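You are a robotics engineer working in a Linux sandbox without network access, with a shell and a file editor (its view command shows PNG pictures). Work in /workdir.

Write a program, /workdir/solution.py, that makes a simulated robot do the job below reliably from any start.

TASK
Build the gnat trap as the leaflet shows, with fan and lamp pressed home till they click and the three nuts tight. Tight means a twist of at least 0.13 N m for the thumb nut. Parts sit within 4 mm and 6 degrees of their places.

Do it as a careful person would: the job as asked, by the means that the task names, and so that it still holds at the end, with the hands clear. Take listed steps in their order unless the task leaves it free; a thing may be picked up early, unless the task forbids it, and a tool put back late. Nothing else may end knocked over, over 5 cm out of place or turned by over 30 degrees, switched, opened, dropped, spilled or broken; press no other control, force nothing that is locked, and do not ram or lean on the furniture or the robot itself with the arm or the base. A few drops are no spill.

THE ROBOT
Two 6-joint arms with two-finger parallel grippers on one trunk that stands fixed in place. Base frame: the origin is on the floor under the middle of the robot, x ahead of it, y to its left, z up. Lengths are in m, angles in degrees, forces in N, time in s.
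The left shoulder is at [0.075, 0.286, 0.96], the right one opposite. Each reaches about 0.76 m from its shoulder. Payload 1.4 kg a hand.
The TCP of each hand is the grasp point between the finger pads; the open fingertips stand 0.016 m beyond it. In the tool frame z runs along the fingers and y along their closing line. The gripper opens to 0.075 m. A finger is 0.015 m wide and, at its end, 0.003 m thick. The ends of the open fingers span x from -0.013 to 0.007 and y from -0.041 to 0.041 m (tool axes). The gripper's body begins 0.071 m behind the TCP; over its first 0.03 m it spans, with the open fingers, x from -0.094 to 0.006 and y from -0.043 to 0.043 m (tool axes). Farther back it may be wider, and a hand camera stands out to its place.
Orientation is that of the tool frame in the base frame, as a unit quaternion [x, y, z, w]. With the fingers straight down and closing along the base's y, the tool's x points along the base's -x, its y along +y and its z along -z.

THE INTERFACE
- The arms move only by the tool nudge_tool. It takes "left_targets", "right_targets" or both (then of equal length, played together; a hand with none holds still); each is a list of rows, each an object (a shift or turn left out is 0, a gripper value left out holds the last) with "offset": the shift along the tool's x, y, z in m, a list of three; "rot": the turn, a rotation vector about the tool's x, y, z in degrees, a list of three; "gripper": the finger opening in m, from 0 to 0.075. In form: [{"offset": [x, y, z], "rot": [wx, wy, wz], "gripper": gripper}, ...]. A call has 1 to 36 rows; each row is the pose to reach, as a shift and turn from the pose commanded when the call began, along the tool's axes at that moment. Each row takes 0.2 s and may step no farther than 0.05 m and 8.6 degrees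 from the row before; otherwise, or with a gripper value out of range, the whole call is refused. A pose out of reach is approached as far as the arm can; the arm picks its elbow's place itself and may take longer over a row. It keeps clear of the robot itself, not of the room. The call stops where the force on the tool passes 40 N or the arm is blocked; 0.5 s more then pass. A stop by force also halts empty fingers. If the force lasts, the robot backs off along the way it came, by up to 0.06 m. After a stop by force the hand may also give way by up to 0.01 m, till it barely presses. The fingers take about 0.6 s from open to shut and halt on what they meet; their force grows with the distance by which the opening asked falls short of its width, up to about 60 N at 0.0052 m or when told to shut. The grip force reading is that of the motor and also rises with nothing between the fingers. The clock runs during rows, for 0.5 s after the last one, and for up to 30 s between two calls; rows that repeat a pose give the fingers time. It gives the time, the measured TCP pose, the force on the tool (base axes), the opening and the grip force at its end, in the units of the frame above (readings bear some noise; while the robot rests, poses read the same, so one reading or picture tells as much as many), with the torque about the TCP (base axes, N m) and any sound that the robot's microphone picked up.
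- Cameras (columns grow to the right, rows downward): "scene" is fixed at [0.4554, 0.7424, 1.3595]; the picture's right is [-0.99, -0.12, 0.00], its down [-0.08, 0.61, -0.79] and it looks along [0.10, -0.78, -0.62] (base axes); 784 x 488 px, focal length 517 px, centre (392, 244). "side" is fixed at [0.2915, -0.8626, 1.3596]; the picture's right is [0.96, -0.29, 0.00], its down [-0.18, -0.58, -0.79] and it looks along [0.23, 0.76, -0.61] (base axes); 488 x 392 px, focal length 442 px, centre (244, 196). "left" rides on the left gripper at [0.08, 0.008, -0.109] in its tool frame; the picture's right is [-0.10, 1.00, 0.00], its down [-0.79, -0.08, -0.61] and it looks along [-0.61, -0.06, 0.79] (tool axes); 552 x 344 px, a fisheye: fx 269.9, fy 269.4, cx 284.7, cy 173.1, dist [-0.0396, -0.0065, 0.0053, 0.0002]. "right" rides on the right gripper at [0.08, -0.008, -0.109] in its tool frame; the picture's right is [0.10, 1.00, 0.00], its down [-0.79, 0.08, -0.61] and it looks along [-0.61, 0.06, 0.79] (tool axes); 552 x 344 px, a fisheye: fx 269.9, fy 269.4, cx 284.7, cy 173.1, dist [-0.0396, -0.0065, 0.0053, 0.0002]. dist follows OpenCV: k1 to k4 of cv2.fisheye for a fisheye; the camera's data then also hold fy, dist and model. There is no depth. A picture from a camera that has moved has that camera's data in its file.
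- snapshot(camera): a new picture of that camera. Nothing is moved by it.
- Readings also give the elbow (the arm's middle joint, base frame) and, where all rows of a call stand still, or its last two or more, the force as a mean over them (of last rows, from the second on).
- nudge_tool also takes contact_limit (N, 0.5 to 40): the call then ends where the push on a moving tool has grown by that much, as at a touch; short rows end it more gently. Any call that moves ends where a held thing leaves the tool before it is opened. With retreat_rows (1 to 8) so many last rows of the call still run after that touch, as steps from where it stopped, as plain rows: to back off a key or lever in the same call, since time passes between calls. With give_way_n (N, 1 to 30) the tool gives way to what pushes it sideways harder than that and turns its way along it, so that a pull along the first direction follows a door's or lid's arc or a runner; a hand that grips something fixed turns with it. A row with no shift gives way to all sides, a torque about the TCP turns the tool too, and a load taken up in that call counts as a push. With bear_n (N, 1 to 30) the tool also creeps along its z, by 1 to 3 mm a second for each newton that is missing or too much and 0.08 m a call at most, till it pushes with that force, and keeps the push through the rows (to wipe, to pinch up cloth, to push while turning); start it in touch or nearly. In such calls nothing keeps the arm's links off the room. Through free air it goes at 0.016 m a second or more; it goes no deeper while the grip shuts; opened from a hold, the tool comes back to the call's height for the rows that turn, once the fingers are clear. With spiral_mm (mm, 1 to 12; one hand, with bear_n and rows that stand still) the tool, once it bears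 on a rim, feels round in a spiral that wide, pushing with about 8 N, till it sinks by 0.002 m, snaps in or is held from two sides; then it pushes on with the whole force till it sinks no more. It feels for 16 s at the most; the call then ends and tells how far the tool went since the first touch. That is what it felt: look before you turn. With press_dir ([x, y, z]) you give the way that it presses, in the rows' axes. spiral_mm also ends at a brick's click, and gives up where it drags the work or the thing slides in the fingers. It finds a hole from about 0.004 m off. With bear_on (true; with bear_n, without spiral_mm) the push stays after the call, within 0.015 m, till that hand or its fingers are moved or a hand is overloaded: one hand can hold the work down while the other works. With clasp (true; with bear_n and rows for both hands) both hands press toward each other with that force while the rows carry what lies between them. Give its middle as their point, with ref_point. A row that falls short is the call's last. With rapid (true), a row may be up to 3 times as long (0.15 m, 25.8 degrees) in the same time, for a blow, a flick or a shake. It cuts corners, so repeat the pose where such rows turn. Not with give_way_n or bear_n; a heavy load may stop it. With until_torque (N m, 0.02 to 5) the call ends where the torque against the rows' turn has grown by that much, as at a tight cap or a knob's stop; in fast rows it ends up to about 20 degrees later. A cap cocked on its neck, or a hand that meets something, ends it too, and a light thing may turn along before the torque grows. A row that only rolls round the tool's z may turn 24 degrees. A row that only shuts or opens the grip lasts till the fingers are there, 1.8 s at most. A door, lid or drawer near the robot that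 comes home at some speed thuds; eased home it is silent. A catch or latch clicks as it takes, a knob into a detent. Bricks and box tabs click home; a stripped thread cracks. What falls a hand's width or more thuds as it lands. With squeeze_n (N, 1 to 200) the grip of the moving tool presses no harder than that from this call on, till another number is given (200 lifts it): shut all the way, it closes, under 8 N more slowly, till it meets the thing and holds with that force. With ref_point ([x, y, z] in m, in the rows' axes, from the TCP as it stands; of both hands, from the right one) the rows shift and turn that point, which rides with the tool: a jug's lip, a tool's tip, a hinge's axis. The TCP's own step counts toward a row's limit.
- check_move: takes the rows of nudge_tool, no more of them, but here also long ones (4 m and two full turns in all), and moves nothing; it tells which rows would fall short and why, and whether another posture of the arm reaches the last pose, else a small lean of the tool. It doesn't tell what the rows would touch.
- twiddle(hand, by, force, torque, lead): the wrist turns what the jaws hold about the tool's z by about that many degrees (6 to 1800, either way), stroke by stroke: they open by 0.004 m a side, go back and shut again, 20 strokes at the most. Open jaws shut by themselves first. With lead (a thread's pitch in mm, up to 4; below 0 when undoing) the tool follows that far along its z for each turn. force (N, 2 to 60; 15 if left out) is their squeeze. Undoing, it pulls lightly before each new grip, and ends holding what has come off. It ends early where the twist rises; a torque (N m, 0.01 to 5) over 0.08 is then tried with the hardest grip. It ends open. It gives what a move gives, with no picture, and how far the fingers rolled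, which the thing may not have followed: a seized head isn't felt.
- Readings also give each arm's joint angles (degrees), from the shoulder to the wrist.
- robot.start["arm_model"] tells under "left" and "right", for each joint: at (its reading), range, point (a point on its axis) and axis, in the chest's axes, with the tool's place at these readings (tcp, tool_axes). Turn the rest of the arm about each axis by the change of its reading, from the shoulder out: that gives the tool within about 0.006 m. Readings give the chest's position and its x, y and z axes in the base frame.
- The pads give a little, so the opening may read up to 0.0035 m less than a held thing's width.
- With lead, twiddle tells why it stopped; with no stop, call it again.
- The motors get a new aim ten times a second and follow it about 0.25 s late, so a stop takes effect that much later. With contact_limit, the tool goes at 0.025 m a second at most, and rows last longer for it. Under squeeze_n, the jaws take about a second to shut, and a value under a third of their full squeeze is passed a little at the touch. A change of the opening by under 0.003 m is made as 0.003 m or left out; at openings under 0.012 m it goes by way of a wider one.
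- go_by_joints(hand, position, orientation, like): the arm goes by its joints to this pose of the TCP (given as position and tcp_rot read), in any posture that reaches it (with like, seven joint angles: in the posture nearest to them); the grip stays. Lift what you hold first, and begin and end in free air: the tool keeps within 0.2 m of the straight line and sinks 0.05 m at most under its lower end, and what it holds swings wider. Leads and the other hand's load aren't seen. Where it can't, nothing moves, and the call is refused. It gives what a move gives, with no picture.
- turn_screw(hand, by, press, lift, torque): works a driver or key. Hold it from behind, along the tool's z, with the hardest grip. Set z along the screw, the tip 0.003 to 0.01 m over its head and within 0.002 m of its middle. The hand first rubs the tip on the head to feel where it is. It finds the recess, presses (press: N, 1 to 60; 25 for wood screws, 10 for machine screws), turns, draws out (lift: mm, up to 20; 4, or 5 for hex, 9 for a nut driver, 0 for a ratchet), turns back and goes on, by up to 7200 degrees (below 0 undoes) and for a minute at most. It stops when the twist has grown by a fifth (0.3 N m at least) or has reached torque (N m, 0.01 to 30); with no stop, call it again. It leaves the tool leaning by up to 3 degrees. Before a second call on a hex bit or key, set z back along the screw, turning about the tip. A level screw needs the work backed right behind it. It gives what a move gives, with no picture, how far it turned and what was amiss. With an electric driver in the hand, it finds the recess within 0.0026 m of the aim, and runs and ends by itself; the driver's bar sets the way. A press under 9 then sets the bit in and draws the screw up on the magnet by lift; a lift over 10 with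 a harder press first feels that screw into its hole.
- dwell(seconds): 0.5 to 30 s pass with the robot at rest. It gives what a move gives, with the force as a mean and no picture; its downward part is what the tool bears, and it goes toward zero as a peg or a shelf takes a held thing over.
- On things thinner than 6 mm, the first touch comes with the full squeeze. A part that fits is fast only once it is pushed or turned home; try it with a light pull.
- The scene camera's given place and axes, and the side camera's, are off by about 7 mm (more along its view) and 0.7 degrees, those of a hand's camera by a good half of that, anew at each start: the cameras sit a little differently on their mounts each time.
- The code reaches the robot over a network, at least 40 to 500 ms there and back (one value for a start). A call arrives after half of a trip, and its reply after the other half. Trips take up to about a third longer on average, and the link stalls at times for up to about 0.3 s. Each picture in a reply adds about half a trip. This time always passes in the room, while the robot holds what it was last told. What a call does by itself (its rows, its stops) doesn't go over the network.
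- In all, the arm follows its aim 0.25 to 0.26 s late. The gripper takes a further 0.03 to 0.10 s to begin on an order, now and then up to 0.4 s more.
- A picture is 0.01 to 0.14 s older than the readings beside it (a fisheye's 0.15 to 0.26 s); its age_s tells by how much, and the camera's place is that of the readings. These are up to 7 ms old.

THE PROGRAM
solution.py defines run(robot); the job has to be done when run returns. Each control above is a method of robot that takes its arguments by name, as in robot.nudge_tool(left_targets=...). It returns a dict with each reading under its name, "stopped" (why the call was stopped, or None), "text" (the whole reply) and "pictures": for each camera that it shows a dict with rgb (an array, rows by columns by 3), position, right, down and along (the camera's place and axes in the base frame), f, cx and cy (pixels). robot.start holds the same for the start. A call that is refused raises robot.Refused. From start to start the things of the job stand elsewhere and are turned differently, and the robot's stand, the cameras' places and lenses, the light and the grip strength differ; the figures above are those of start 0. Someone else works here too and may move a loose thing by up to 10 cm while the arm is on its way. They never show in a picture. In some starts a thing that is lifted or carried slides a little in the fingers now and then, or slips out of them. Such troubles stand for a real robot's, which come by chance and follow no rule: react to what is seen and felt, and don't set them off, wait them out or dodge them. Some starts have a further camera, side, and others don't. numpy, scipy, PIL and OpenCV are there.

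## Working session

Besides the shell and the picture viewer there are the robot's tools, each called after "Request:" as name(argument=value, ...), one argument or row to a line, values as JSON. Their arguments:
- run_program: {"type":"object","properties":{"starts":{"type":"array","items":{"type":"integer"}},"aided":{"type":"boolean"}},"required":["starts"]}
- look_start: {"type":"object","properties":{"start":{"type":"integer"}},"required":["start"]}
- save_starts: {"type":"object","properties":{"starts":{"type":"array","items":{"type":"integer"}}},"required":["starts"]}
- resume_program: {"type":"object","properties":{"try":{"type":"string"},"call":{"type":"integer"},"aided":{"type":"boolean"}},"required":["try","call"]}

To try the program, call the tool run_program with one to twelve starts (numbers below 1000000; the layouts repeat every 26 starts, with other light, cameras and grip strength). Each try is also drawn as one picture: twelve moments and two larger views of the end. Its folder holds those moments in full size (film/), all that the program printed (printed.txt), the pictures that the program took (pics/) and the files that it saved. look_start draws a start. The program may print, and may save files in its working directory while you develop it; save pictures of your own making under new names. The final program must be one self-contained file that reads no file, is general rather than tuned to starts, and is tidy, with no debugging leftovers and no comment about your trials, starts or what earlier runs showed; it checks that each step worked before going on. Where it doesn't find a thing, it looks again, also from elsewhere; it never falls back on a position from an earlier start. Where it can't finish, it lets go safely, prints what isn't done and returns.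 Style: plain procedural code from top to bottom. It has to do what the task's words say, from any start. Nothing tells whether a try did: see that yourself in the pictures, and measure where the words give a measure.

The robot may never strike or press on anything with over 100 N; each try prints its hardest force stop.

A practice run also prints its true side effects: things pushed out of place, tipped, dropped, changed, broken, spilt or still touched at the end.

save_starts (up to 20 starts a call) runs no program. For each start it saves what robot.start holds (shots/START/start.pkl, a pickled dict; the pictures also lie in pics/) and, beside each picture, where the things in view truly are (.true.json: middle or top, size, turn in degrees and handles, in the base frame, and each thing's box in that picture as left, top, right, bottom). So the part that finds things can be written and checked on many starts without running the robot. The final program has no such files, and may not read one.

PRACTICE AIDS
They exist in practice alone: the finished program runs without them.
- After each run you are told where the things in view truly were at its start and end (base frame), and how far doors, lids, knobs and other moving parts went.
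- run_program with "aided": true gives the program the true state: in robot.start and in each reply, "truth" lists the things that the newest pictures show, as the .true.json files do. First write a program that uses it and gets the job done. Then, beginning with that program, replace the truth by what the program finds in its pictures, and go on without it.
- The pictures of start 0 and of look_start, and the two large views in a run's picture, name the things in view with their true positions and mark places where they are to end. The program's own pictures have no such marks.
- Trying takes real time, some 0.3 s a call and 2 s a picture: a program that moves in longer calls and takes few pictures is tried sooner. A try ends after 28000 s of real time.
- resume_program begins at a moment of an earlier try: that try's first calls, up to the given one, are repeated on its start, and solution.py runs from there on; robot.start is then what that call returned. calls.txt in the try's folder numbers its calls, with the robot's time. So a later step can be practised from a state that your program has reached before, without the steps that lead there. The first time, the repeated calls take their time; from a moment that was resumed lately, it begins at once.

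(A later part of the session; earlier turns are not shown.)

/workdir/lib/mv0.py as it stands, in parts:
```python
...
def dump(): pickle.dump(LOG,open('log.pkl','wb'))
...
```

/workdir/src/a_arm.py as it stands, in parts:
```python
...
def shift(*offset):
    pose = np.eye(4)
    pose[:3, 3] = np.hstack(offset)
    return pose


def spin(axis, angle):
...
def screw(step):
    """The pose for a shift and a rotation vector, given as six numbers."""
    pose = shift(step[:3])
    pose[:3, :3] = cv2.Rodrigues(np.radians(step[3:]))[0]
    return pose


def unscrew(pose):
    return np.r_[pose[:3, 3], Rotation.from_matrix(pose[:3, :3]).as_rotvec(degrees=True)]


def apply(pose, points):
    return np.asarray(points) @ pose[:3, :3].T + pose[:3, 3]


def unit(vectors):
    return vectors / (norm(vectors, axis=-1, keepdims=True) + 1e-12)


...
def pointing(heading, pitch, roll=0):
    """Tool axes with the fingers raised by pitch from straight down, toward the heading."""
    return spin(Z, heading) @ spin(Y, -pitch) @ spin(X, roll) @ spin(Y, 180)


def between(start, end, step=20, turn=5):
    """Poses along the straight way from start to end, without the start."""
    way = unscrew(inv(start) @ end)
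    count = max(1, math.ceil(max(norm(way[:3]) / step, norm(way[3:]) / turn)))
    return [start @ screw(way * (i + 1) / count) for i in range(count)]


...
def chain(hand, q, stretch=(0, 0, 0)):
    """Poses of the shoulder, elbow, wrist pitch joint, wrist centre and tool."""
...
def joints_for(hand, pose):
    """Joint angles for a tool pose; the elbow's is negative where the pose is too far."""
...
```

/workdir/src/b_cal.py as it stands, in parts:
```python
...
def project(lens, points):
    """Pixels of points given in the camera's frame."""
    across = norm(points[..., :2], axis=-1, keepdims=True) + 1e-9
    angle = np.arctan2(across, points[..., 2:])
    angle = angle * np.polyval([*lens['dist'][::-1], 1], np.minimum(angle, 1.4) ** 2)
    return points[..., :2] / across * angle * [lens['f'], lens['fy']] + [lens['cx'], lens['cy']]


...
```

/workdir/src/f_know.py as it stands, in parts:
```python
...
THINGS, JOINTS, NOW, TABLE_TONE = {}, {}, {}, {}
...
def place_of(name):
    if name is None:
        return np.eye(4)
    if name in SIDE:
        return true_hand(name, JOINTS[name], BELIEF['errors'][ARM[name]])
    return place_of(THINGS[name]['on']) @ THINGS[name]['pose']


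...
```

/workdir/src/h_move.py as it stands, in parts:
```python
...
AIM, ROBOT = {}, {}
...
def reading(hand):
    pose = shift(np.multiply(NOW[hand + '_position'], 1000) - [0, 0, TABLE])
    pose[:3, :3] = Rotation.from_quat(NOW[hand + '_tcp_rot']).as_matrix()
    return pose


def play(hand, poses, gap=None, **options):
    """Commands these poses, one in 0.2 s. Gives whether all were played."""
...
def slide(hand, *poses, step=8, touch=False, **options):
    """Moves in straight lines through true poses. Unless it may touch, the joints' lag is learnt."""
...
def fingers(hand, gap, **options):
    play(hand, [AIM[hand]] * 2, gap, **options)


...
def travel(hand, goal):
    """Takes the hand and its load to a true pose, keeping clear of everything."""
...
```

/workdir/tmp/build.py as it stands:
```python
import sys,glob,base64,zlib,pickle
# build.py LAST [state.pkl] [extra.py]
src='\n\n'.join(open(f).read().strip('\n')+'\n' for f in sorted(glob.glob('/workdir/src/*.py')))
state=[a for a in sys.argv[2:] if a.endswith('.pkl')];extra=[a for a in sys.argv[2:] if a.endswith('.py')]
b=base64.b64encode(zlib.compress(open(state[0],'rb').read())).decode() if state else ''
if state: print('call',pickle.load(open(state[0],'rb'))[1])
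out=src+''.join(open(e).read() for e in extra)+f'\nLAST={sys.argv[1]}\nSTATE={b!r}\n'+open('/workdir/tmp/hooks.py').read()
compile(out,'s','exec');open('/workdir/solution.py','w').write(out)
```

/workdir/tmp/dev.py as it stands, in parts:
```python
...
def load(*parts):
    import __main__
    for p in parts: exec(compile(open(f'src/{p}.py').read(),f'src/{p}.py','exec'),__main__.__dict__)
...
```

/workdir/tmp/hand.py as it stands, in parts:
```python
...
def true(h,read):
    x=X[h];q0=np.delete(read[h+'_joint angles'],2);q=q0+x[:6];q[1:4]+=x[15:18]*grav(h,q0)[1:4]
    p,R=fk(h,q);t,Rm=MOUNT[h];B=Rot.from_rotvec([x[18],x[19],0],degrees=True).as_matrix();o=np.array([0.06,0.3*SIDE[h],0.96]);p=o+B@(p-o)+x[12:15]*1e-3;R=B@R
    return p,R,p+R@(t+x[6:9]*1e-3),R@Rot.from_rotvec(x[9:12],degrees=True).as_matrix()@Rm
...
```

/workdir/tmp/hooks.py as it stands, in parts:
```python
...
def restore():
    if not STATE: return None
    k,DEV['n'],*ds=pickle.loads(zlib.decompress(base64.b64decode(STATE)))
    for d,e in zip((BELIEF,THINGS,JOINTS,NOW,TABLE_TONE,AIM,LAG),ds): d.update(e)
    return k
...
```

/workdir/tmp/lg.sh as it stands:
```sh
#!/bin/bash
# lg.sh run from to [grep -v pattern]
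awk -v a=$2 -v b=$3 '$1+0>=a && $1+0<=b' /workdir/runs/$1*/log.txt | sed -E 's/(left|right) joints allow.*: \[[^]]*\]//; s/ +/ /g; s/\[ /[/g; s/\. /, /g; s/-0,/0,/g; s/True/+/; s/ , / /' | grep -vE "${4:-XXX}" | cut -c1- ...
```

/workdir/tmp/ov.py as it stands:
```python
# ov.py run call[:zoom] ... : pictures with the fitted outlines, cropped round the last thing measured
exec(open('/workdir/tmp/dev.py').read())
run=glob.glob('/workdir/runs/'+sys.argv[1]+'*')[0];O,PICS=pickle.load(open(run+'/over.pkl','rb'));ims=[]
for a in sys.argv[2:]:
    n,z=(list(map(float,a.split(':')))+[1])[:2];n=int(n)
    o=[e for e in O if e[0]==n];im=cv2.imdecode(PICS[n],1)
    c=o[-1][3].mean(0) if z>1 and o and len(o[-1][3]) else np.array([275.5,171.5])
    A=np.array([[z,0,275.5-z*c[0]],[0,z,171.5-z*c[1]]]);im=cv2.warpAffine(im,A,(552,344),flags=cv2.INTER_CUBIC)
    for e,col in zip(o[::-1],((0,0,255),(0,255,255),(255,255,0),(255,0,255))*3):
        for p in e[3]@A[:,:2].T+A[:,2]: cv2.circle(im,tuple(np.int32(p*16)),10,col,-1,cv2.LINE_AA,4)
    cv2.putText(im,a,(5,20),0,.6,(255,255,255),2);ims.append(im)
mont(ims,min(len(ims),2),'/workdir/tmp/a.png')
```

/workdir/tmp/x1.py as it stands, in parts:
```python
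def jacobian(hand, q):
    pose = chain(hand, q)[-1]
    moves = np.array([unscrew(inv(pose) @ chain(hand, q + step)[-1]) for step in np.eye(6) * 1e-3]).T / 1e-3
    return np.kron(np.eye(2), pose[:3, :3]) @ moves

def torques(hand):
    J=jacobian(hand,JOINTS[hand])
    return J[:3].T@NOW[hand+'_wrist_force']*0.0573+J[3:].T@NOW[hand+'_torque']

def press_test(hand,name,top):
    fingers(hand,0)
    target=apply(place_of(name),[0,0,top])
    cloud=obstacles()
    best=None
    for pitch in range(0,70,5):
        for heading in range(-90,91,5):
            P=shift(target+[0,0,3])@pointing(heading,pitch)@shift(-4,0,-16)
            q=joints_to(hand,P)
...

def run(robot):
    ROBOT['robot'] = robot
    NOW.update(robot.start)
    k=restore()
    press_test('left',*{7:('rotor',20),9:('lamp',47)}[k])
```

```bash
cd /workdir; python3 - <<'E'
s=open('tmp/x1.py').read()
s=s[:s.index('def press_test')]+'''
def run(robot):
    ROBOT['robot'] = robot
    NOW.update(robot.start)
    k=restore();hand='left';D=[]
    fingers(hand,0)
    for spot,hd,pitch in (((640,230),-10,45),((560,150),-30,25)):
        P=shift(*spot,0)@pointing(hd,pitch)@shift(-6,0,-16)
        travel(hand,shift(0,0,8)@P)
        slide(hand,shift(0,0,-1)@P,touch=True)
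        q0=joints_for(hand,AIM[hand]);J=jacobian(hand,q0)
        KP=np.array([350,350,250,15,15,15])
        for F in [(0,0,f) for f in (0,3,6,10,14,18,22,26,26,26,20,20,20)]+[(6,0,20),(0,0,20),(-6,0,20),(0,0,20),(0,6,20),(0,0,20),(0,-6,20),(0,0,20),(0,0,14),(0,0,8),(0,0,0)]:
            tau=J[:3].T@-np.array(F)*0.0573
            q=q0+np.degrees(tau/KP)
            ok=play(hand,between(AIM[hand],chain(hand,q)[-1],10,3)+[chain(hand,q)[-1]]*2)
            D.append((F,q,joints_for(hand,reading(hand)),torques(hand),np.array(NOW[hand+'_wrist_force']),np.array(NOW[hand+'_torque']),unscrew(place_of(hand))[:3]-P[:3,3]))
            if not ok: break
        slide(hand,shift(0,0,30)@P,touch=True)
    pickle.dump(D,open('d.pkl','wb'))
'''
open('tmp/x2.py','w').write(s)
E
python3 tmp/build.py 13 runs/014_start0/state13.pkl tmp/x2.py
```

```text
call 588
```

Request:
resume_program(
  try="014_start0",
  call=588,
)

```text
start 0: the program ran to its end; ended at 1323 s after 57 calls; force stops 0; side effects: none; picture: runs/016_start0/film.png
truly, at the start (base frame, m): gnat trap base middle [0.59, -0.06, 0.807], turned -90.0 degrees; catch cup middle [0.46, 0.103, 0.74], turned 2.0 degrees; scent lure middle [0.392, 0.234, 0.732], turned -13.0 degrees; fan duct middle [0.708, 0.113, 0.737], turned 91.0 degrees; lamp grid middle [0.548, 0.333, 0.732], turned -15.0 degrees; rain roof middle [0.649, -0.264, 0.736], turned -104.0 degrees; short spacer middle [0.495, -0.413, 0.742], turned 0.0 degrees; long spacer middle [0.475, -0.193, 0.774], turned -85.0 degrees; short spacer middle [0.579, -0.531, 0.742], turned -17.0 degrees; long spacer middle [0.48, -0.243, 0.774], turned -85.0 degrees; short spacer middle [0.483, -0.49, 0.742], turned 88.0 degrees;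 long spacer middle [0.484, -0.293, 0.774], turned -85.0 degrees; fan rotor middle [0.546, 0.203, 0.73], turned 84.0 degrees; violet lamp middle [0.388, -0.017, 0.731], turned -166.0 degrees; thumb nut middle [0.426, -0.111, 0.726], turned -22.0 degrees; thumb nut middle [0.66, -0.452, 0.726], turned 13.0 degrees
truly, at the end (base frame, m): gnat trap base middle [0.59, -0.06, 0.807], turned -90.0 degrees; catch cup middle [0.59, -0.061, 0.764], turned -29.0 degrees; fan duct middle [0.583, -0.047, 0.805], turned 30.0 degrees; lamp grid middle [0.592, -0.061, 0.828], turned -29.0 degrees; rain roof middle [0.59, -0.06, 0.898], turned -90.0 degrees; short spacer middle [0.558, -0.005, 0.766], turned 48.0 degrees; long spacer middle [0.655, -0.06, 0.838], turned -87.0 degrees; short spacer middle [0.559, -0.115, 0.766], turned 24.0 degrees; long spacer middle [0.559, -0.005, 0.838], turned -62.0 degrees; short spacer middle [0.654, -0.061, 0.766], turned 124.0 degrees; long spacer middle [0.559, -0.116, 0.838], turned -61.0 degrees; fan rotor middle [0.59, -0.06, 0.81], turned 92.0 degrees; violet lamp middle [0.592, -0.061, 0.85], turned 177.0 degrees; thumb nut middle [0.426, -0.111, 0.726], turned -22.0 degrees; thumb nut middle [0.66, -0.452, 0.726], turned 13.0 degrees; thumb nut middle [0.424, -0.389, 0.726], turned -161.0 degrees
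```

```bash
cd /workdir; python3 - <<'E'
import pickle,numpy as np
np.set_printoptions(precision=1,suppress=True,linewidth=200)
D=pickle.load(open('runs/016_start0/d.pkl','rb'))
for F,q,r,t,f,T,p in D: print(F,'dq',(q-r)[:5],'tau',np.round(-t[:5],2).tolist(),'F',f,'p',p)
dq=np.array([d[1]-d[2] for d in D]);t=-np.array([d[3] for d in D])
for j in range(5):
    A=np.c_[dq[:,j],np.ones(len(D))];c=np.linalg.lstsq(A,t[:,j],rcond=None)[0];print(j,c[0]*57.3,c[1],np.std(A@c-t[:,j]))
E
```

```text
(0, 0, 0) dq [ 0.1  0.3  0.  -0.5  0.1] tau [0.04, 0.65, -0.18, -0.18, 0.0] F [-2.5  0.4  2.1] p [ 0.1  0.7 -0.4]
(0, 0, 3) dq [0.1 0.4 0.2 1.4 0.1] tau [0.52, 2.83, 1.35, 0.52, -0.12] F [-1.5  1.1  5.6] p [-0.2  0.6 -1.5]
(0, 0, 6) dq [0.2 0.5 0.9 2.5 0.2] tau [0.27, 5.4, 3.17, 1.33, -0.04] F [-0.3  0.5  9.7] p [-0.8  0.7 -2.9]
(0, 0, 10) dq [0.2 1.  0.3 5.9 0.2] tau [-0.09, 5.96, 3.6, 1.58, 0.09] F [ 0.  -0.1 10.5] p [-2.   0.8 -4.1]
(0, 0, 14) dq [0.1 1.2 1.  7.2 0.1] tau [0.1, 8.55, 4.54, 1.89, 0.05] F [-2.8  0.5 16.1] p [-3.9  0.9 -6.1]
(0, 0, 18) dq [ 0.2  1.5  0.9 10.1  0.2] tau [0.13, 9.79, 5.95, 2.62, 0.01] F [ 0.2  0.2 17.2] p [-5.2  1.  -8. ]
(0, 0, 22) dq [ 0.1  1.7  1.3 11.9  0.3] tau [-0.11, 11.85, 7.19, 3.12, 0.12] F [ 0.4 -0.3 20.9] p [ -7.4   1.3 -10.7]
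(0, 0, 26) dq [ 0.1  2.   1.1 14.9  0.2] tau [0.16, 13.78, 8.84, 3.98, 0.05] F [ 2.5 -0.1 23.4] p [ -8.1   1.4 -11.9]
(0, 0, 26) dq [ 0.1  2.1  1.1 14.9  0.2] tau [0.58, 13.02, 8.2, 3.66, -0.01] F [ 1.8  0.8 22.4] p [ -8.2   1.4 -11.8]
(0, 0, 26) dq [ 0.1  2.1  1.1 14.9  0.2] tau [0.67, 13.84, 8.85, 3.96, -0.11] F [ 2.5  0.8 23.6] p [ -8.2   1.4 -11.8]
(0, 0, 20) dq [ 0.2  1.5  1.7 10.2  0.2] tau [0.07, 10.86, 6.26, 2.69, 0.04] F [-1.3  0.3 19.6] p [-5.9  1.2 -9.1]
(0, 0, 20) dq [ 0.2  1.5  1.7 10.2  0.2] tau [-0.12, 10.82, 6.13, 2.58, 0.1] F [-1.7  0.  19.8] p [-5.9  1.2 -9.1]
(0, 0, 20) dq [ 0.2  1.4  1.7 10.2  0.2] tau [0.52, 10.75, 6.06, 2.55, -0.06] F [-1.7  1.1 19.7] p [-5.9  1.2 -9.2]
(6, 0, 20) dq [ 0.4  1.7  1.4 15.1 -0.1] tau [-0.16, 11.99, 7.75, 3.51, 0.08] F [ 2.2 -0.7 20.2] p [ -8.3   1.2 -11.2]
(0, 0, 20) dq [ 0.2  1.6  0.8 11.1  0.3] tau [0.01, 10.11, 6.16, 2.73, 0.06] F [ 0.3 -0.1 17.7] p [-7.2  1.3 -9.8]
(-6, 0, 20) dq [0.1 1.4 1.1 6.4 0.6] tau [-0.09, 8.9, 3.98, 1.48, 0.17] F [-6.1  0.7 18.1] p [-3.8  1.8 -6.8]
(0, 0, 20) dq [ 0.1  1.6  1.  10.8  0.3] tau [0.14, 10.36, 6.27, 2.73, 0.01] F [ 0.2  0.2 18.3] p [-7.   1.6 -9.7]
(0, 6, 20) dq [ 0.5  1.5  1.3 10.1 -3.1] tau [2.79, 10.74, 6.1, 2.59, -0.76] F [-1.   4.8 19.6] p [-6.1 -1.4 -8.7]
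(0, 0, 20) dq [ 0.1  1.7  0.8 11.1  0.2] tau [0.23, 11.17, 6.96, 3.06, 0.04] F [ 1.2  0.2 19.4] p [-7.4  0.2 -9.8]
(0, -6, 20) dq [-0.2  1.6  1.  11.6  3. ] tau [-2.11, 10.36, 5.92, 2.57, 0.69] F [-1.9 -3.4 18.8] p [ -6.6   5.1 -10.2]
(0, 0, 20) dq [ 0.1  1.5  1.3 10.6 -0.2] tau [-0.3, 11.08, 6.36, 2.72, 0.13] F [-1.4 -0.4 20.1] p [-6.3  2.4 -9.6]
(0, 0, 14) dq [ 0.1  1.2  0.6  7.9 -0.2] tau [0.35, 7.9, 4.16, 1.75, -0.07] F [-2.7  0.9 14.9] p [-3.7  2.  -6.3]
(0, 0, 8) dq [ 0.1  0.7  0.5  4.4 -0.4] tau [0.35, 5.12, 2.07, 0.75, -0.06] F [-4.5  1.2 10.7] p [-1.4  1.8 -3.7]
(0, 0, 0) dq [ 0.   0.3 -0.   0.1 -0.3] tau [-0.15, 0.68, 0.47, 0.22, 0.05] F [ 0.2 -0.3  1.1] p [1.6 0.3 0.5]
(0, 0, 0) dq [ 0.   0.2  0.  -0.2 -0.1] tau [-0.34, 0.5, -0.75, -0.81, 0.14] F [-4.4  0.7  2.8] p [ 0.4 -0.3 -0.4]
(0, 0, 3) dq [0.1 0.3 0.3 0.6 0. ] tau [0.31, 3.88, 2.62, 0.87, -0.07] F [2.  0.  6.9] p [ 0.3  0.  -1. ]
(0, 0, 6) dq [0.1 0.6 0.3 1.7 0.1] tau [-0.7, 3.48, 1.28, -0.09, 0.26] F [-3.2 -0.4  8. ] p [-0.2  0.3 -1.8]
(0, 0, 10) dq [0.1 0.9 0.4 2.9 0.3] tau [0.52, 6.38, 4.12, 1.35, -0.06] F [ 2.3  0.2 11.5] p [-0.9  0.8 -2.7]
(0, 0, 14) dq [0.1 1.4 0.1 4.6 0.5] tau [-0.29, 7.14, 3.96, 0.95, 0.17] F [-0.5 -0.5 14.1] p [-2.2  0.9 -3.8]
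(0, 0, 18) dq [0.1 1.4 0.9 4.9 0.4] tau [-0.31, 8.81, 4.68, 0.97, 0.26] F [-1.3 -0.3 17.8] p [-3.2  1.7 -4.6]
(0, 0, 22) dq [0.2 1.6 1.  5.9 0.7] tau [-0.72, 11.13, 6.59, 1.78, 0.38] F [ 1.  -1.9 21.3] p [-5.2  2.7 -7.1]
(0, 0, 26) dq [0.2 1.9 1.2 7.2 0.7] tau [-0.2, 12.63, 7.55, 2.1, 0.19] F [ 1.8 -1.1 24. ] p [-6.   2.8 -8.1]
(0, 0, 26) dq [0.2 1.9 1.2 7.2 0.7] tau [0.15, 12.83, 7.63, 2.09, 0.09] F [ 1.9 -0.4 24.5] p [-6.   2.8 -8.1]
(0, 0, 26) dq [0.2 1.9 1.1 7.2 0.8] tau [-0.38, 12.61, 7.55, 2.09, 0.26] F [ 1.8 -1.4 24. ] p [-6.   2.9 -8.1]
(0, 0, 20) dq [0.2 1.3 1.5 5.  0.7] tau [-0.01, 10.13, 5.47, 1.17, 0.14] F [-0.9  0.1 20.3] p [-3.5  1.9 -5.5]
(0, 0, 20) dq [0.2 1.3 1.5 5.  0.7] tau [0.19, 10.51, 5.63, 1.19, 0.08] F [-1.   0.6 21.1] p [-3.5  1.9 -5.5]
(0, 0, 20) dq [0.2 1.3 1.5 5.  0.7] tau [-0.59, 10.62, 5.69, 1.21, 0.34] F [-1.4 -0.7 21.3] p [-3.5  1.9 -5.5]
(6, 0, 20) dq [ 0.1  1.6  1.3 10.2 -0.1] tau [0.69, 10.73, 6.73, 2.1, -0.07] F [ 3.1  0.4 19.7] p [-7.3  0.9 -7.9]
(0, 0, 20) dq [0.1 1.4 1.2 5.3 0.7] tau [-0.48, 10.89, 6.15, 1.47, 0.31] F [ 0.  -0.9 21.4] p [-4.1  1.  -5.7]
(-6, 0, 20) dq [0.1 1.4 0.6 1.  1.6] tau [-0.56, 10.03, 4.72, 0.56, 0.36] F [-3.9  0.2 21.4] p [-0.5  2.1 -4.3]
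(0, 0, 20) dq [0.1 1.6 0.7 5.7 0.6] tau [0.09, 10.23, 5.95, 1.55, 0.08] F [ 0.9 -0.1 19.8] p [-4.2  2.8 -5.8]
(0, 6, 20) dq [ 0.3  1.5  1.   4.1 -2.3] tau [2.44, 10.22, 5.69, 1.32, -0.63] F [ 1.2  4.4 20.2] p [-3.4 -1.8 -4.8]
(0, 0, 20) dq [0.1 1.8 0.4 6.2 0.8] tau [0.06, 10.23, 5.38, 1.13, 0.14] F [-1.6  0.6 20.7] p [-4.1  0.7 -5.6]
(0, -6, 20) dq [-0.3  1.8  0.3  7.6  3.5] tau [-1.76, 9.94, 5.89, 1.63, 0.72] F [ 0.3 -3.5 19. ] p [-5.2  4.2 -6.8]
(0, 0, 20) dq [-0.   1.6  0.9  5.6  0.3] tau [-0.21, 10.22, 5.71, 1.38, 0.2] F [-0.3 -0.4 20.1] p [-3.2  2.3 -5.3]
(0, 0, 14) dq [-0.1  1.2  0.4  4.3  0.2] tau [-0.48, 7.06, 3.79, 0.81, 0.26] F [-1.  -0.6 14.2] p [-1.8  1.5 -3.9]
(0, 0, 8) dq [-0.   0.7  0.5  2.2  0. ] tau [-0.41, 4.99, 2.41, 0.34, 0.23] F [-1.9 -0.2 10.5] p [-0.3  1.1 -2.1]
(0, 0, 0) dq [ 0.1  0.1  0.2 -0.4 -0.1] tau [0.08, 0.33, -0.88, -0.85, -0.02] F [-4.3  1.5  2.5] p [ 0.8  0.7 -0.5]
0 243.78778723358505 -0.45190280825420887 0.51909023187843
1 376.08795753464676 0.21937715779873096 0.9851340469119148
2 213.9378977872941 1.7946543799119017 1.5970966954471477
3 14.574314133381884 -0.0232283332621495 0.3145286498243701
4 13.218022388757728 0.020156067334703372 0.10276947239305188
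```

```bash
cd /workdir; tmp/lg.sh 014 444 465 'see|miss'; tmp/lg.sh 014 494 499 'see'; tmp/lg.sh 014 549 590; python3 tmp/ov.py 014 573:2 574:2 583:1.5 587:2
```

```text
 444 r 2 t940 z247.3 F [4.6 2.4 -0.4] T0.00 gap14.9/26 
 445 r 4 t942 z238.5 F [3.8 2.2 0.6] T-0.04 gap14.9/25 
 445 down 96 [0, 0, -0.6 -0.1 -0.1 0.2]
 446 r 3 t943 z233.9 F [2.9 1.1 0.1] T0.00 gap14.9/25 
 446 down 90 [0.2 0.3 0.7 0, -0.2 0.1]
 447 r 5 t945 z215.4 F [0.1 0, 0.6] T0.00 gap14.9/25 
 447 down 69 [0.4 0.7 3.2 0.1 -0.3 0.2]
 448 r 8 t947 z249.0 F [-0.7 -1.1 -1.4] T0.00 gap14.9/26 
 451 r 2 t950 z248.0 F [2.6 0.5 -0.1] T0.00 gap14.9/26 
 452 r 5 t952 z239.5 F [2.4 0.2 0.1] T0.05 gap14.9/25 
 452 down 96 [-0.5 0.1 0.6 0, -0.1 0.1]
 453 r 4 t954 z235.0 F [-0.6 0.6 1, ] T-0.01 gap14.9/25 
 453 down 90 [0.2 0.2 2.1 0, -0.2 0, ]
 454 r 5 t956 z214.6 F [3.8 2.1 0.4] T0.00 gap14.9/25 
 454 down 69 [-0.3 0.3 2.5 0, 0, 0.1]
 455 r 8 t958 z247.9 F [0.8 0.6 -1.2] T-0.01 gap14.9/26 
 458 r 2 t961 z248.7 F [-1.3 -0.4 -0.7] T0.06 gap14.9/25 
 459 r 5 t963 z240.4 F [-2, -2, -1.3] T0.01 gap14.9/25 
 459 down 96 [-0.3 0.3 0.8 -0.1 0, 0, ]
 460 r 4 t965 z234.6 F [-0.3 -0.5 1.9] T0.03 gap14.9/26 
 460 down 90 [0.1 0.5 1.1 -0.1 -0.1 0, ]
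 461 r 5 t966 z214.1 F [0.9 0.1 0.2] T-0.02 gap14.9/26 
 461 down 69 [-0.1 -0.4 1.6 -0.1 0, -0.1]
 462 r 6 t969 z189.0 F [-4.6 -1.9 0.4] T-0.02 gap14.9/25 
 462 down 44 [0.1 -0.3 1.6 -0.1 0, -0.1]
 463 r 7 t971 z159.1 F [-0.7 0.4 2.1] T0.00 gap14.9/26 
 463 down 14 [0.4 0.6 1.7 -0.1 0, 0, ]
 464 r 4 t973 z145.5 F [0, 1.3 0.8] T-0.01 gap14.9/26 
 464 down 0.0 [0.5 0.3 2.2 -0.1 0, -0.1]
 465 at [0.9 0.6 2.2 -0.2 0, 0, ]
 494 r 2 t1035 z247.6 F [3.3 1.7 0.5] T-0.02 gap15.1/26 
 495 r 4 t1036 z240.5 F [3.3 1.5 -0.4] T0.01 gap15.1/27 
 495 down 96 [-0.6 1.1 1.2 -0.1 0, 0.3]
 496 r 4 t1038 z234.7 F [1.2 -0.1 0.1] T-0.02 gap15.1/26 
 496 down 90 [-0.8 0.5 1.3 -0.1 0.1 0.3]
 497 r 5 t1040 z215.2 F [0, 1, 0.6] T-0.04 gap15.1/26 
 497 down 69 [-0.2 0.1 2.8 -0.1 -0.2 0.2]
 498 r 8 t1042 z250.9 F [-1.7 -0.4 -1.1] T0.00 gap15.1/26 
 549 l 23 t1147 z278.4 F [1.5 1.7 1.2] T0.03 gap74.9/0 
 549 == step 12 real 774 cpu 30
 549 plan roof right 45 0.0 0.6
 550 r 2 t1149 z279.1 F [-0.4 0.8 -1.6] T-0.02 gap37.0/0 
 551 r 22 t1155 z77.2 F [-1.8 -1.4 -0.8] T0.01 gap37.0/0 
 552 see r roof + 0.68 369 [1.9 0.1 0.1 -0.1 0, -0.3] chi 1
 553 r 10 t1158 z77.5 F [-2.5 -0.5 -0.5] T0.01 gap37.0/0 
 554 see r roof + 0.81 329 [-1.4 -0.6 0, -0.1 0.1 -0.1] chi 2
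 555 r 7 t1162 z33.4 F [1.4 0.1 0.9] T-0.04 gap37.0/0 
 556 see r roof + 0.63 475 [0.6 0.5 0, -0.2 0, -0.1] chi 6
 557 r 2 t1164 z31.5 F [1.1 0.3 -0.3] T-0.01 gap37.0/0 
 558 r 2 t1166 z31.5 F [0.2 0.1 0.6] T0.01 gap23.9/28 {'squeeze_n': 30} 
 559 r 2 t1167 z33.7 F [1.7 0.5 -2.1] T-0.01 gap23.9/28 
 560 see r roof + 0.76 451 [0.4 -1.2 0.9 -0.6 0, -0.4] chi 1
 561 r 4 t1170 z53.5 F [-0.4 -0.2 -1.9] T0.00 gap23.9/27 
 562 r 33 t1178 z226.3 F [-1.9 -0.4 -1.4] T0.01 gap23.9/28 
 563 see r base None 0.00 0 [0, 0, 0, 0, 0, 0.] chi 0
 563 see r roof + 0.69 452 [0, 0.1 0, 0.1 0.1 -0.1] chi 0
 564 l 2 t1180 z278.4 F [0.7 -0.4 1.1] T0.03 gap74.9/0 
 565 l 22 t1185 z275.1 F [0.6 1.3 -0.3] T0.00 gap74.9/0 
 566 see l base + 0.72 124 [-3.5 -0.8 -1.2 0, 0.2 -0.3] chi 3
 566 see l roof + 0.60 225 [-1.6 -1.1 1.6 -0.2 0, 0, ] chi 4
 567 r 2 t1187 z231.7 F [-2.2 -0.6 -3.5] T0.01 gap23.9/27 
 568 r 2 t1188 z226.1 F [1, 0.6 0, ] T0.03 gap23.9/28 
 569 r 3 t1190 z214.6 F [0.8 -0.1 -1.6] T-0.02 gap23.9/27 
 570 see l base + 0.68 122 [0.1 0, -0.2 0, 0, -0.1] chi 0
 570 see l roof + 0.59 241 [-0.1 0.4 0.3 0.1 0, 0.1] chi 1
 571 see r base None 0.00 0 [0, 0, 0, 0, 0, 0.] chi 0
 571 see r roof + 0.70 455 [0, 0, 0, 0, 0, 0.] chi 0
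 571 miss [0, 2.4 5, 0.5 0.1 0.2]
 572 r 2 t1192 z209.8 F [-0.4 0.1 0.1] T-0.01 gap23.9/28 
 573 see l base + 0.72 118 [0, 0, -0.1 0, 0, 0, ] chi 0
 573 see l roof + 0.53 240 [0.2 -0.7 0.4 -0.1 0, 0.1] chi 4
 574 see r base None 0.00 0 [0, 0, 0, 0, 0, 0.] chi 0
 574 see r roof + 0.67 457 [0, 0, 0, 0, 0, -0.] chi 0
 574 miss [0.3 0.9 0.6 0.4 0, 0.3]
 575 r 2 t1195 z208.8 F [-0.3 0.3 -1.3] T0.03 gap23.9/27 
 576 r 4 t1197 z206.9 F [-1.1 -0.8 2.4] T0.07 gap23.9/27 
 576 down 8 [-0.3 -3.9 5.3 -1.1 0.2 0.1]
 577 r 3 t1198 z209.6 F [-5, -1.9 -2.9] T0.05 gap23.9/28 
 578 see l base + 0.73 117 [0.3 -0.1 -0.2 0, 0, 0, ] chi 0
 578 see l roof + 0.61 238 [-1.5 -1.1 0.6 1, -0.4 1.4] chi 4
 579 see r base None 0.00 0 [0, 0, 0, 0, 0, 0.] chi 0
 579 see r roof + 0.59 466 [-0.3 -0.6 -0.1 -0.3 0.3 0, ] chi 5
 579 miss [-1, 0.1 0.6 0.8 -0.2 1.3]
 580 r 2 t1201 z207.8 F [4.5 1.3 -1.5] T-0.02 gap23.9/28 
 581 r 4 t1203 z203.1 F [1, -0.7 -1, ] T-0.01 gap23.9/28 
 581 down 8 [0.3 0.1 1.7 0, 0, 0.3]
 582 r 5 t1204 z196.3 F [-0.3 0, 0.3] T-0.03 gap23.9/27 
 582 down 0.0 [0.3 -0.1 2.7 -0.1 0, 0.3]
 583 see l base + 0.61 141 [0.1 0.1 0, 0, 0, -0.1] chi 0
 583 see l roof + 0.69 217 [-0.3 0.2 -0.6 0.4 1.5 0.1] chi 1
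 583 at [0.1 0.2 2.2 0.2 1.4 0.5]
 584 r 2 t1206 z197.5 F [-2.9 -1.2 0.1] T-0.02 gap28.9/0 
 585 r 6 t1209 z247.0 F [-1, -0.3 -0.5] T0.00 gap28.9/0 
 586 r 25 t1214 z279.8 F [1.5 -1.4 1.1] T-0.04 gap28.9/0 
 587 see l base + 0.66 146 [0.1 0.2 -0.1 0, 0, 0, ] chi 0
 587 see l roof + 0.65 256 [0.1 0.1 1, -0.1 0.7 0, ] chi 1
 587 seated [0.1 0.1 1, -0.1 0.7 0, ]
 588 l 22 t1220 z280.0 F [2.3 0.5 0.5] T0.00 gap74.9/0 
 588 == step 13 real 880 cpu 34
```

View /workdir/tmp/a.png

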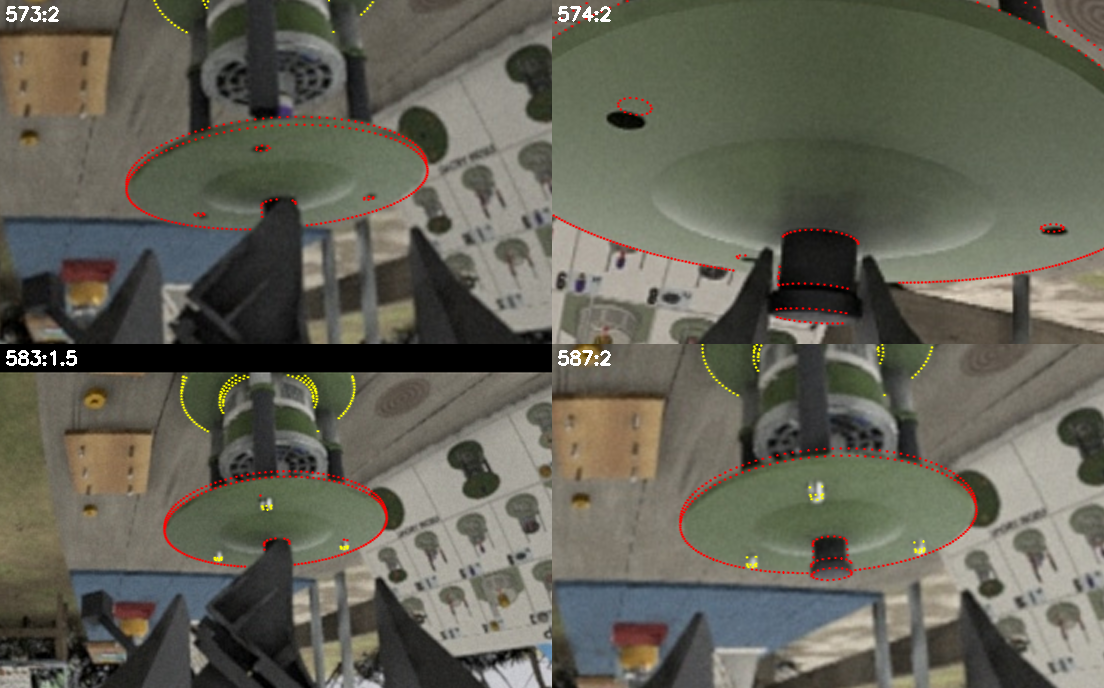

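```bash
cd /workdir; python3 tmp/ov.py 014 552 554 560 574 579 556
```

```text
(no output)
```

View /workdir/tmp/a.png

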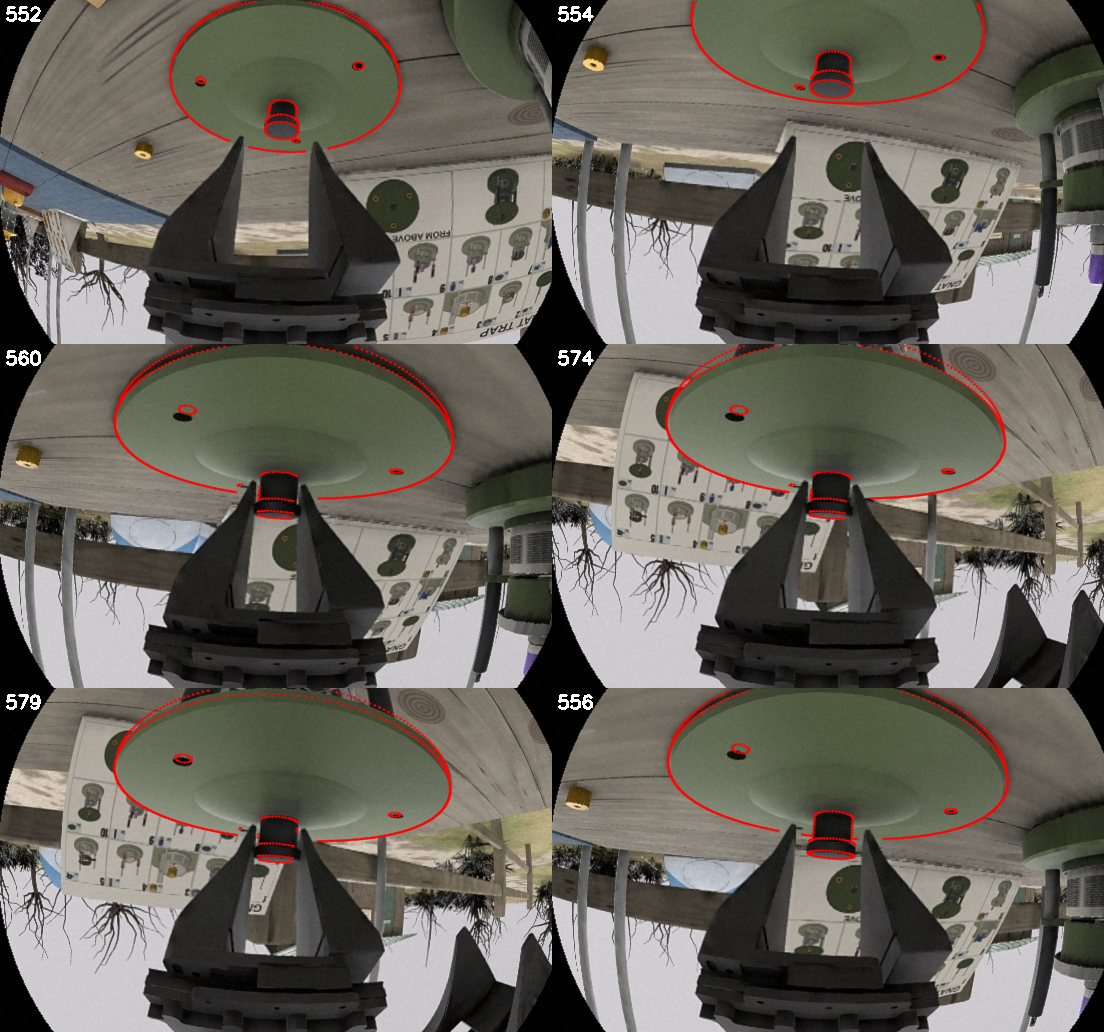

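```bash
cd /workdir; cat tmp/dev.py | head -30; cat > tmp/q.py <<'E'
exec(open('/workdir/tmp/dev.py').read())
O,PICS=pickle.load(open('runs/014_start0/over.pkl','rb'))
im=cv2.imdecode(PICS[574],1)[0:190,100:470]
im=cv2.resize(im,None,fx=3,fy=3,interpolation=cv2.INTER_CUBIC)
im=np.clip((im.astype(float)-20)*2,0,255).astype(np.uint8)
cv2.imwrite('tmp/a.png',im)
import json
for t in json.load(open(glob.glob('shots/0/pics/*scene.true.json')[0]))['things'] if 0 else []: pass
print(open(glob.glob('shots/0/**/*scene*.true.json',recursive=True)[0]).read()[:3000].replace('\n','').replace('  ',''))
E
python3 tmp/q.py
```

```text
import pickle,cv2,numpy as np,sys,glob,time
np.set_printoptions(precision=2,suppress=True,linewidth=200)
def mont(ims,cols,out='tmp/a.png'):
    H=max(i.shape[0] for i in ims);W=max(i.shape[1] for i in ims)
    ims=[cv2.copyMakeBorder(i,0,H-i.shape[0],0,W-i.shape[1],cv2.BORDER_CONSTANT) for i in ims]
    while len(ims)%cols: ims.append(ims[0]*0)
    cv2.imwrite(out,np.vstack([np.hstack(ims[i:i+cols]) for i in range(0,len(ims),cols)]))
def survey_log(s):
    return pickle.load(open(sorted(glob.glob(f'runs/009_start{s}/log.pkl')+glob.glob(f'runs/010_start{s}/log.pkl'))[0],'rb'))
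def load(*parts):
    import __main__
    for p in parts: exec(compile(open(f'src/{p}.py').read(),f'src/{p}.py','exec'),__main__.__dict__)
def raw_views(L):
    import __main__ as m
    V=[]
    for e in L:
        h=e['h'];P=m.shift(np.multiply(e['read'][h+'_position'],1000)-[0,0,720]);P[:3,:3]=m.Rotation.from_quat(e['read'][h+'_tcp_rot']).as_matrix()
        V.append(dict(e['pic'],hand=h,q=m.joints_for(h,P),gap=e['read'][h+'_finger_gap']*1000))
    return V
NAMES={'gnat trap base':'base','catch cup':'cup','scent lure':'lure','fan duct':'duct','lamp grid':'grid','rain roof':'roof','short spacer':'short','long spacer':'long','fan rotor':'rotor','violet lamp':'lamp','thumb nut':'nut'}
def cal_views(s):
    V,x,C,truth=pickle.load(open(f'tmp/cal{s}.pkl','rb'))
    for v in V:
        e=x[:31] if v['hand']=='left' else x[31:]
        v['own']=hand_bodies(v['pose']@inv(CAMERA[v['hand']]@screw(e[MOUNT])),v['gap'])[:3]; prepare(v,2)
    for h in SIDE:
        t=table_tone([v for v in V if v['hand']==h])
        for v in V:
            if v['hand']==h: paint(v,t)
    return V,x,C,truth
{"time_s": 0.0, "things": [{"name": "gnat trap base", "centre": [0.59, -0.06, 0.807], "size": [0.164, 0.164, 0.175], "yaw": -90.0, "tilt": 0, "foot_top_z": [0.72, 0.895], "box": [333, 154, 416, 269]}, {"name": "catch cup", "centre": [0.46, 0.103, 0.74], "size": [0.082, 0.082, 0.04], "yaw": 2.0, "tilt": 0, "foot_top_z": [0.72, 0.76], "box": [411, 275, 460, 325]}, {"name": "scent lure", "centre": [0.392, 0.234, 0.732], "size": [0.025, 0.025, 0.024], "yaw": -13.0, "tilt": 0, "foot_top_z": [0.72, 0.744], "box": [466, 357, 484, 379]}, {"name": "fan duct", "centre": [0.708, 0.113, 0.737], "size": [0.131, 0.117, 0.034], "yaw": 91.0, "tilt": 0, "foot_top_z": [0.72, 0.754], "box": [251, 268, 327, 323]}, {"name":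 "lamp grid", "centre": [0.548, 0.333, 0.732], "size": [0.092, 0.09, 0.024], "yaw": -15.0, "tilt": 0, "foot_top_z": [0.72, 0.744], "box": [329, 387, 395, 448]}, {"name": "rain roof", "centre": [0.649, -0.264, 0.736], "size": [0.176, 0.176, 0.033], "yaw": -104.0, "tilt": 0, "foot_top_z": [0.72, 0.753], "box": [325, 168, 401, 209]}, {"name": "short spacer", "centre": [0.495, -0.413, 0.742], "size": [0.016, 0.016, 0.044], "yaw": 0.0, "tilt": 0, "foot_top_z": [0.72, 0.764], "box": [431, 145, 438, 163]}, {"name": "long spacer", "centre": [0.475, -0.193, 0.774], "size": [0.016, 0.016, 0.088], "yaw": -85.0, "tilt": 0, "foot_top_z": [0.73, 0.818], "box": [433, 170, 443, 209]}, {"name": "short spacer", "centre": [0.579, -0.531, 0.742], "size": [0.016, 0.016, 0.044], "yaw": -17.0, "tilt": 0, "foot_top_z": [0.72, 0.764], "box": [402, 122, 409, 140]}, {"name": "long spacer", "centre": [0.48, -0.243, 0.774], "size": [0.016, 0.016, 0.088], "yaw": -85.0, "tilt": 0, "foot_top_z": [0.73, 0.818], "box": [432, 159, 442, 196]}, {"name": "short spacer", "centre": [0.483, -0.49, 0.742], "size": [0.016, 0.016, 0.044], "yaw": 88.0, "tilt": 0, "foot_top_z": [0.72, 0.764], "box": [437, 131, 444, 149]}, {"name": "long spacer", "centre": [0.484, -0.293, 0.774], "size": [0.016, 0.016, 0.088], "yaw": -85.0, "tilt": 0, "foot_top_z": [0.73, 0.818], "box": [432, 148, 441, 184]}, {"name": "fan rotor", "centre": [0.546, 0.203, 0.73], "size": [0.062, 0.064, 0.02], "yaw": 84.0, "tilt": 0, "foot_top_z": [0.72, 0.74], "box": [357, 330, 397, 360]}, {"name": "violet lamp", "centre": [0.388, -0.017, 0.731], "size": [0.022, 0.022, 0.047], "yaw": -166.0, "tilt": 92, "foot_top_z": [0.718, 0.744], "box": [471, 252, 484, 272]}, {"name": "thumb nut", "centre": [0.426, -0.111, 0.726], "size": [0.022, 0.022, 0.012], "yaw":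 -22.0, "tilt": 0, "foot_top_z": [0.72, 0.732], "box": [452, 228, 464, 239]}, {"name": "thumb nut", "centre": [0.66, -0.452, 0.726], "size": [0.022, 0.022, 0.012], "yaw": 13.0, "tilt": 0, "foot_top_z": [0.72, 0.732], "box": [367, 144, 376, 152]}]}
```

View /workdir/tmp/a.png

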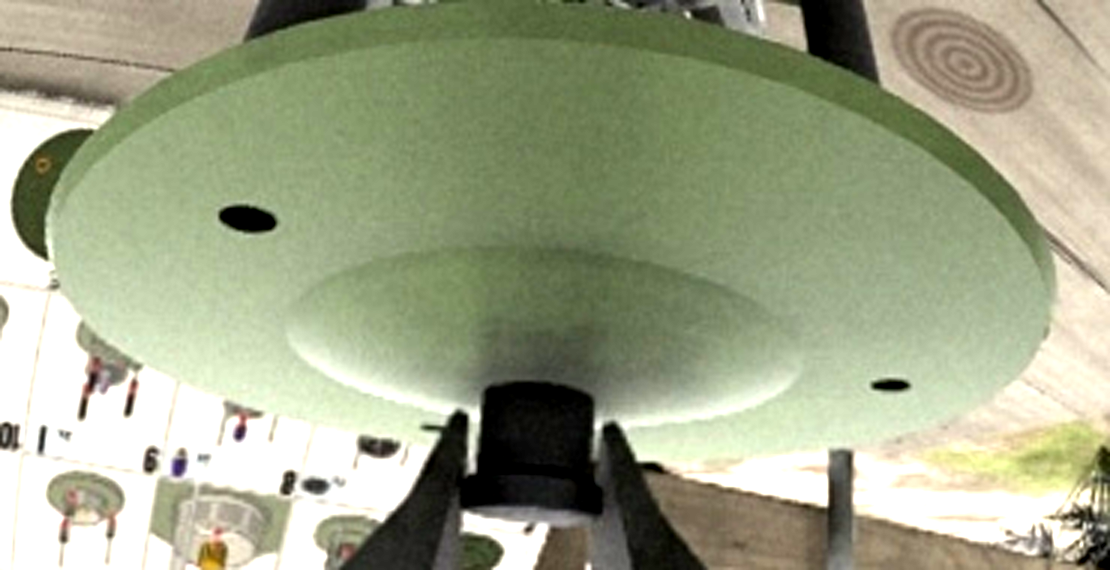

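```bash
cd /workdir; cat > tmp/q.py <<'E'
exec(open('/workdir/tmp/dev.py').read()); load('a_arm','b_cal','c_shapes','d_see')
from scipy.optimize import least_squares
O,PICS=pickle.load(open('runs/014_start0/over.pkl','rb'))
e=[o for o in O if o[0]==574 and o[2]=='roof'][0]
lens=pickle.load(open('shots/0/start.pkl','rb'))['pictures']['right']
T0=inv(e[4])@e[5]
px=lambda p:(np.array(p,float)+.5)/3-.5+[100,0]
top=px([(100,195),(200,115),(300,72),(400,45),(510,37),(620,44),(720,63),(820,97),(900,135),(980,195),(48,235),(1055,285),(130,345),(280,405),(700,460),(850,447),(1000,388)])
bot=px([(100,125),(200,62),(300,21),(800,50),(900,92)])
holes=px([(248,218),(890,385),(435,427)])
dome=px([(500,247),(400,257),(287,330),(700,290),(802,365)])
a=np.linspace(0,2*np.pi,3000)
def circ(T,r,z,pts,c=(0,0)):
    P=project(lens,apply(T,np.c_[c[0]+r*np.cos(a),c[1]+r*np.sin(a),z+0*a]));d=cdist(pts,P);i=d.argmin(1)
    t=unit(P[(i+1)%3000]-P[i-1]);v=pts-P[i];return v[:,0]*t[:,1]-v[:,1]*t[:,0]
def res(x):
    T=T0@screw(x[:6]);H=project(lens,apply(T,[apply(spin(Z,120*i),[x[9],0,4]) for i in range(3)]))
    return np.r_[circ(T,88,4,top),circ(T,88,4-x[6],bot),2*(holes-H[cdist(holes,H).argmin(1)]).ravel(),circ(T,x[7],4,dome),circ(T,x[10],x[8],px([(535,381)])),circ(T,x[10],x[8],px([(484,400),(592,405)]))]
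r=least_squares(res,np.r_[np.zeros(6),4,45,13,64,10],diff_step=None,x_scale=1,method='lm')
print(r.x,r.fun)
T=T0@screw(r.x[:6])
for nm,p,rad in (('flange',px([(461,497),(601,500)]),11.7),):
    for z in (27,30,33): print(z,[circ(T,rr,z,p) for rr in (11,11.5,12)])
for z in (30,31,32,33,34): print(z,circ(T,11.7,z,px([(530,525),(530,506)])))
print(norm(apply(inv(T),[0,0,0])), [circ(T,rr,4,px([(219,215),(277,221)]),apply(spin(Z,120*i),[r.x[9],0,0])[:2]) for i in range(3) for rr in (3.3,3.6)])
E
python3 tmp/q.py
```

```text
[ 0.11 -3.59 -0.    1.3  -0.03  1.63  6.35 46.31 11.29 65.89 10.64] [ 7.08  4.62  2.05 -0.86 -1.64 -1.87 -1.77 -1.   -0.82  0.34 -2.73 -3.47  3.09  3.05 -0.68 -0.99  0.93 -2.55  0.33 -0.22  1.45 -0.53 -1.24 -0.73 -2.11  0.39 -0.03  0.64 -0.42 -0.22 -1.35  3.54 -0.62
  0.16 -0.85  0.97]
27 [array([-7.17, -4.11]), array([-6.66, -3.65]), array([-6.2 , -3.26])]
30 [array([-3.65, -1.83]), array([-2.75, -1.08]), array([-1.88, -0.49])]
33 [array([-5.63, -6.57]), array([-5.03, -6.22]), array([-4.5 , -5.91])]
30 [-5.58  0.73]
31 [-3.85  2.47]
32 [-2.11  1.54]
33 [-0.37 -0.5 ]
34 [ 1.37 -2.55]
149.90912687528393 [array([-226.26, -207.06]), array([-225.77, -206.57]), array([-2.16, -0.85]), array([-1.42, -0.12]), array([-97.34, -83.36]), array([-97.04, -83.09])]
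```

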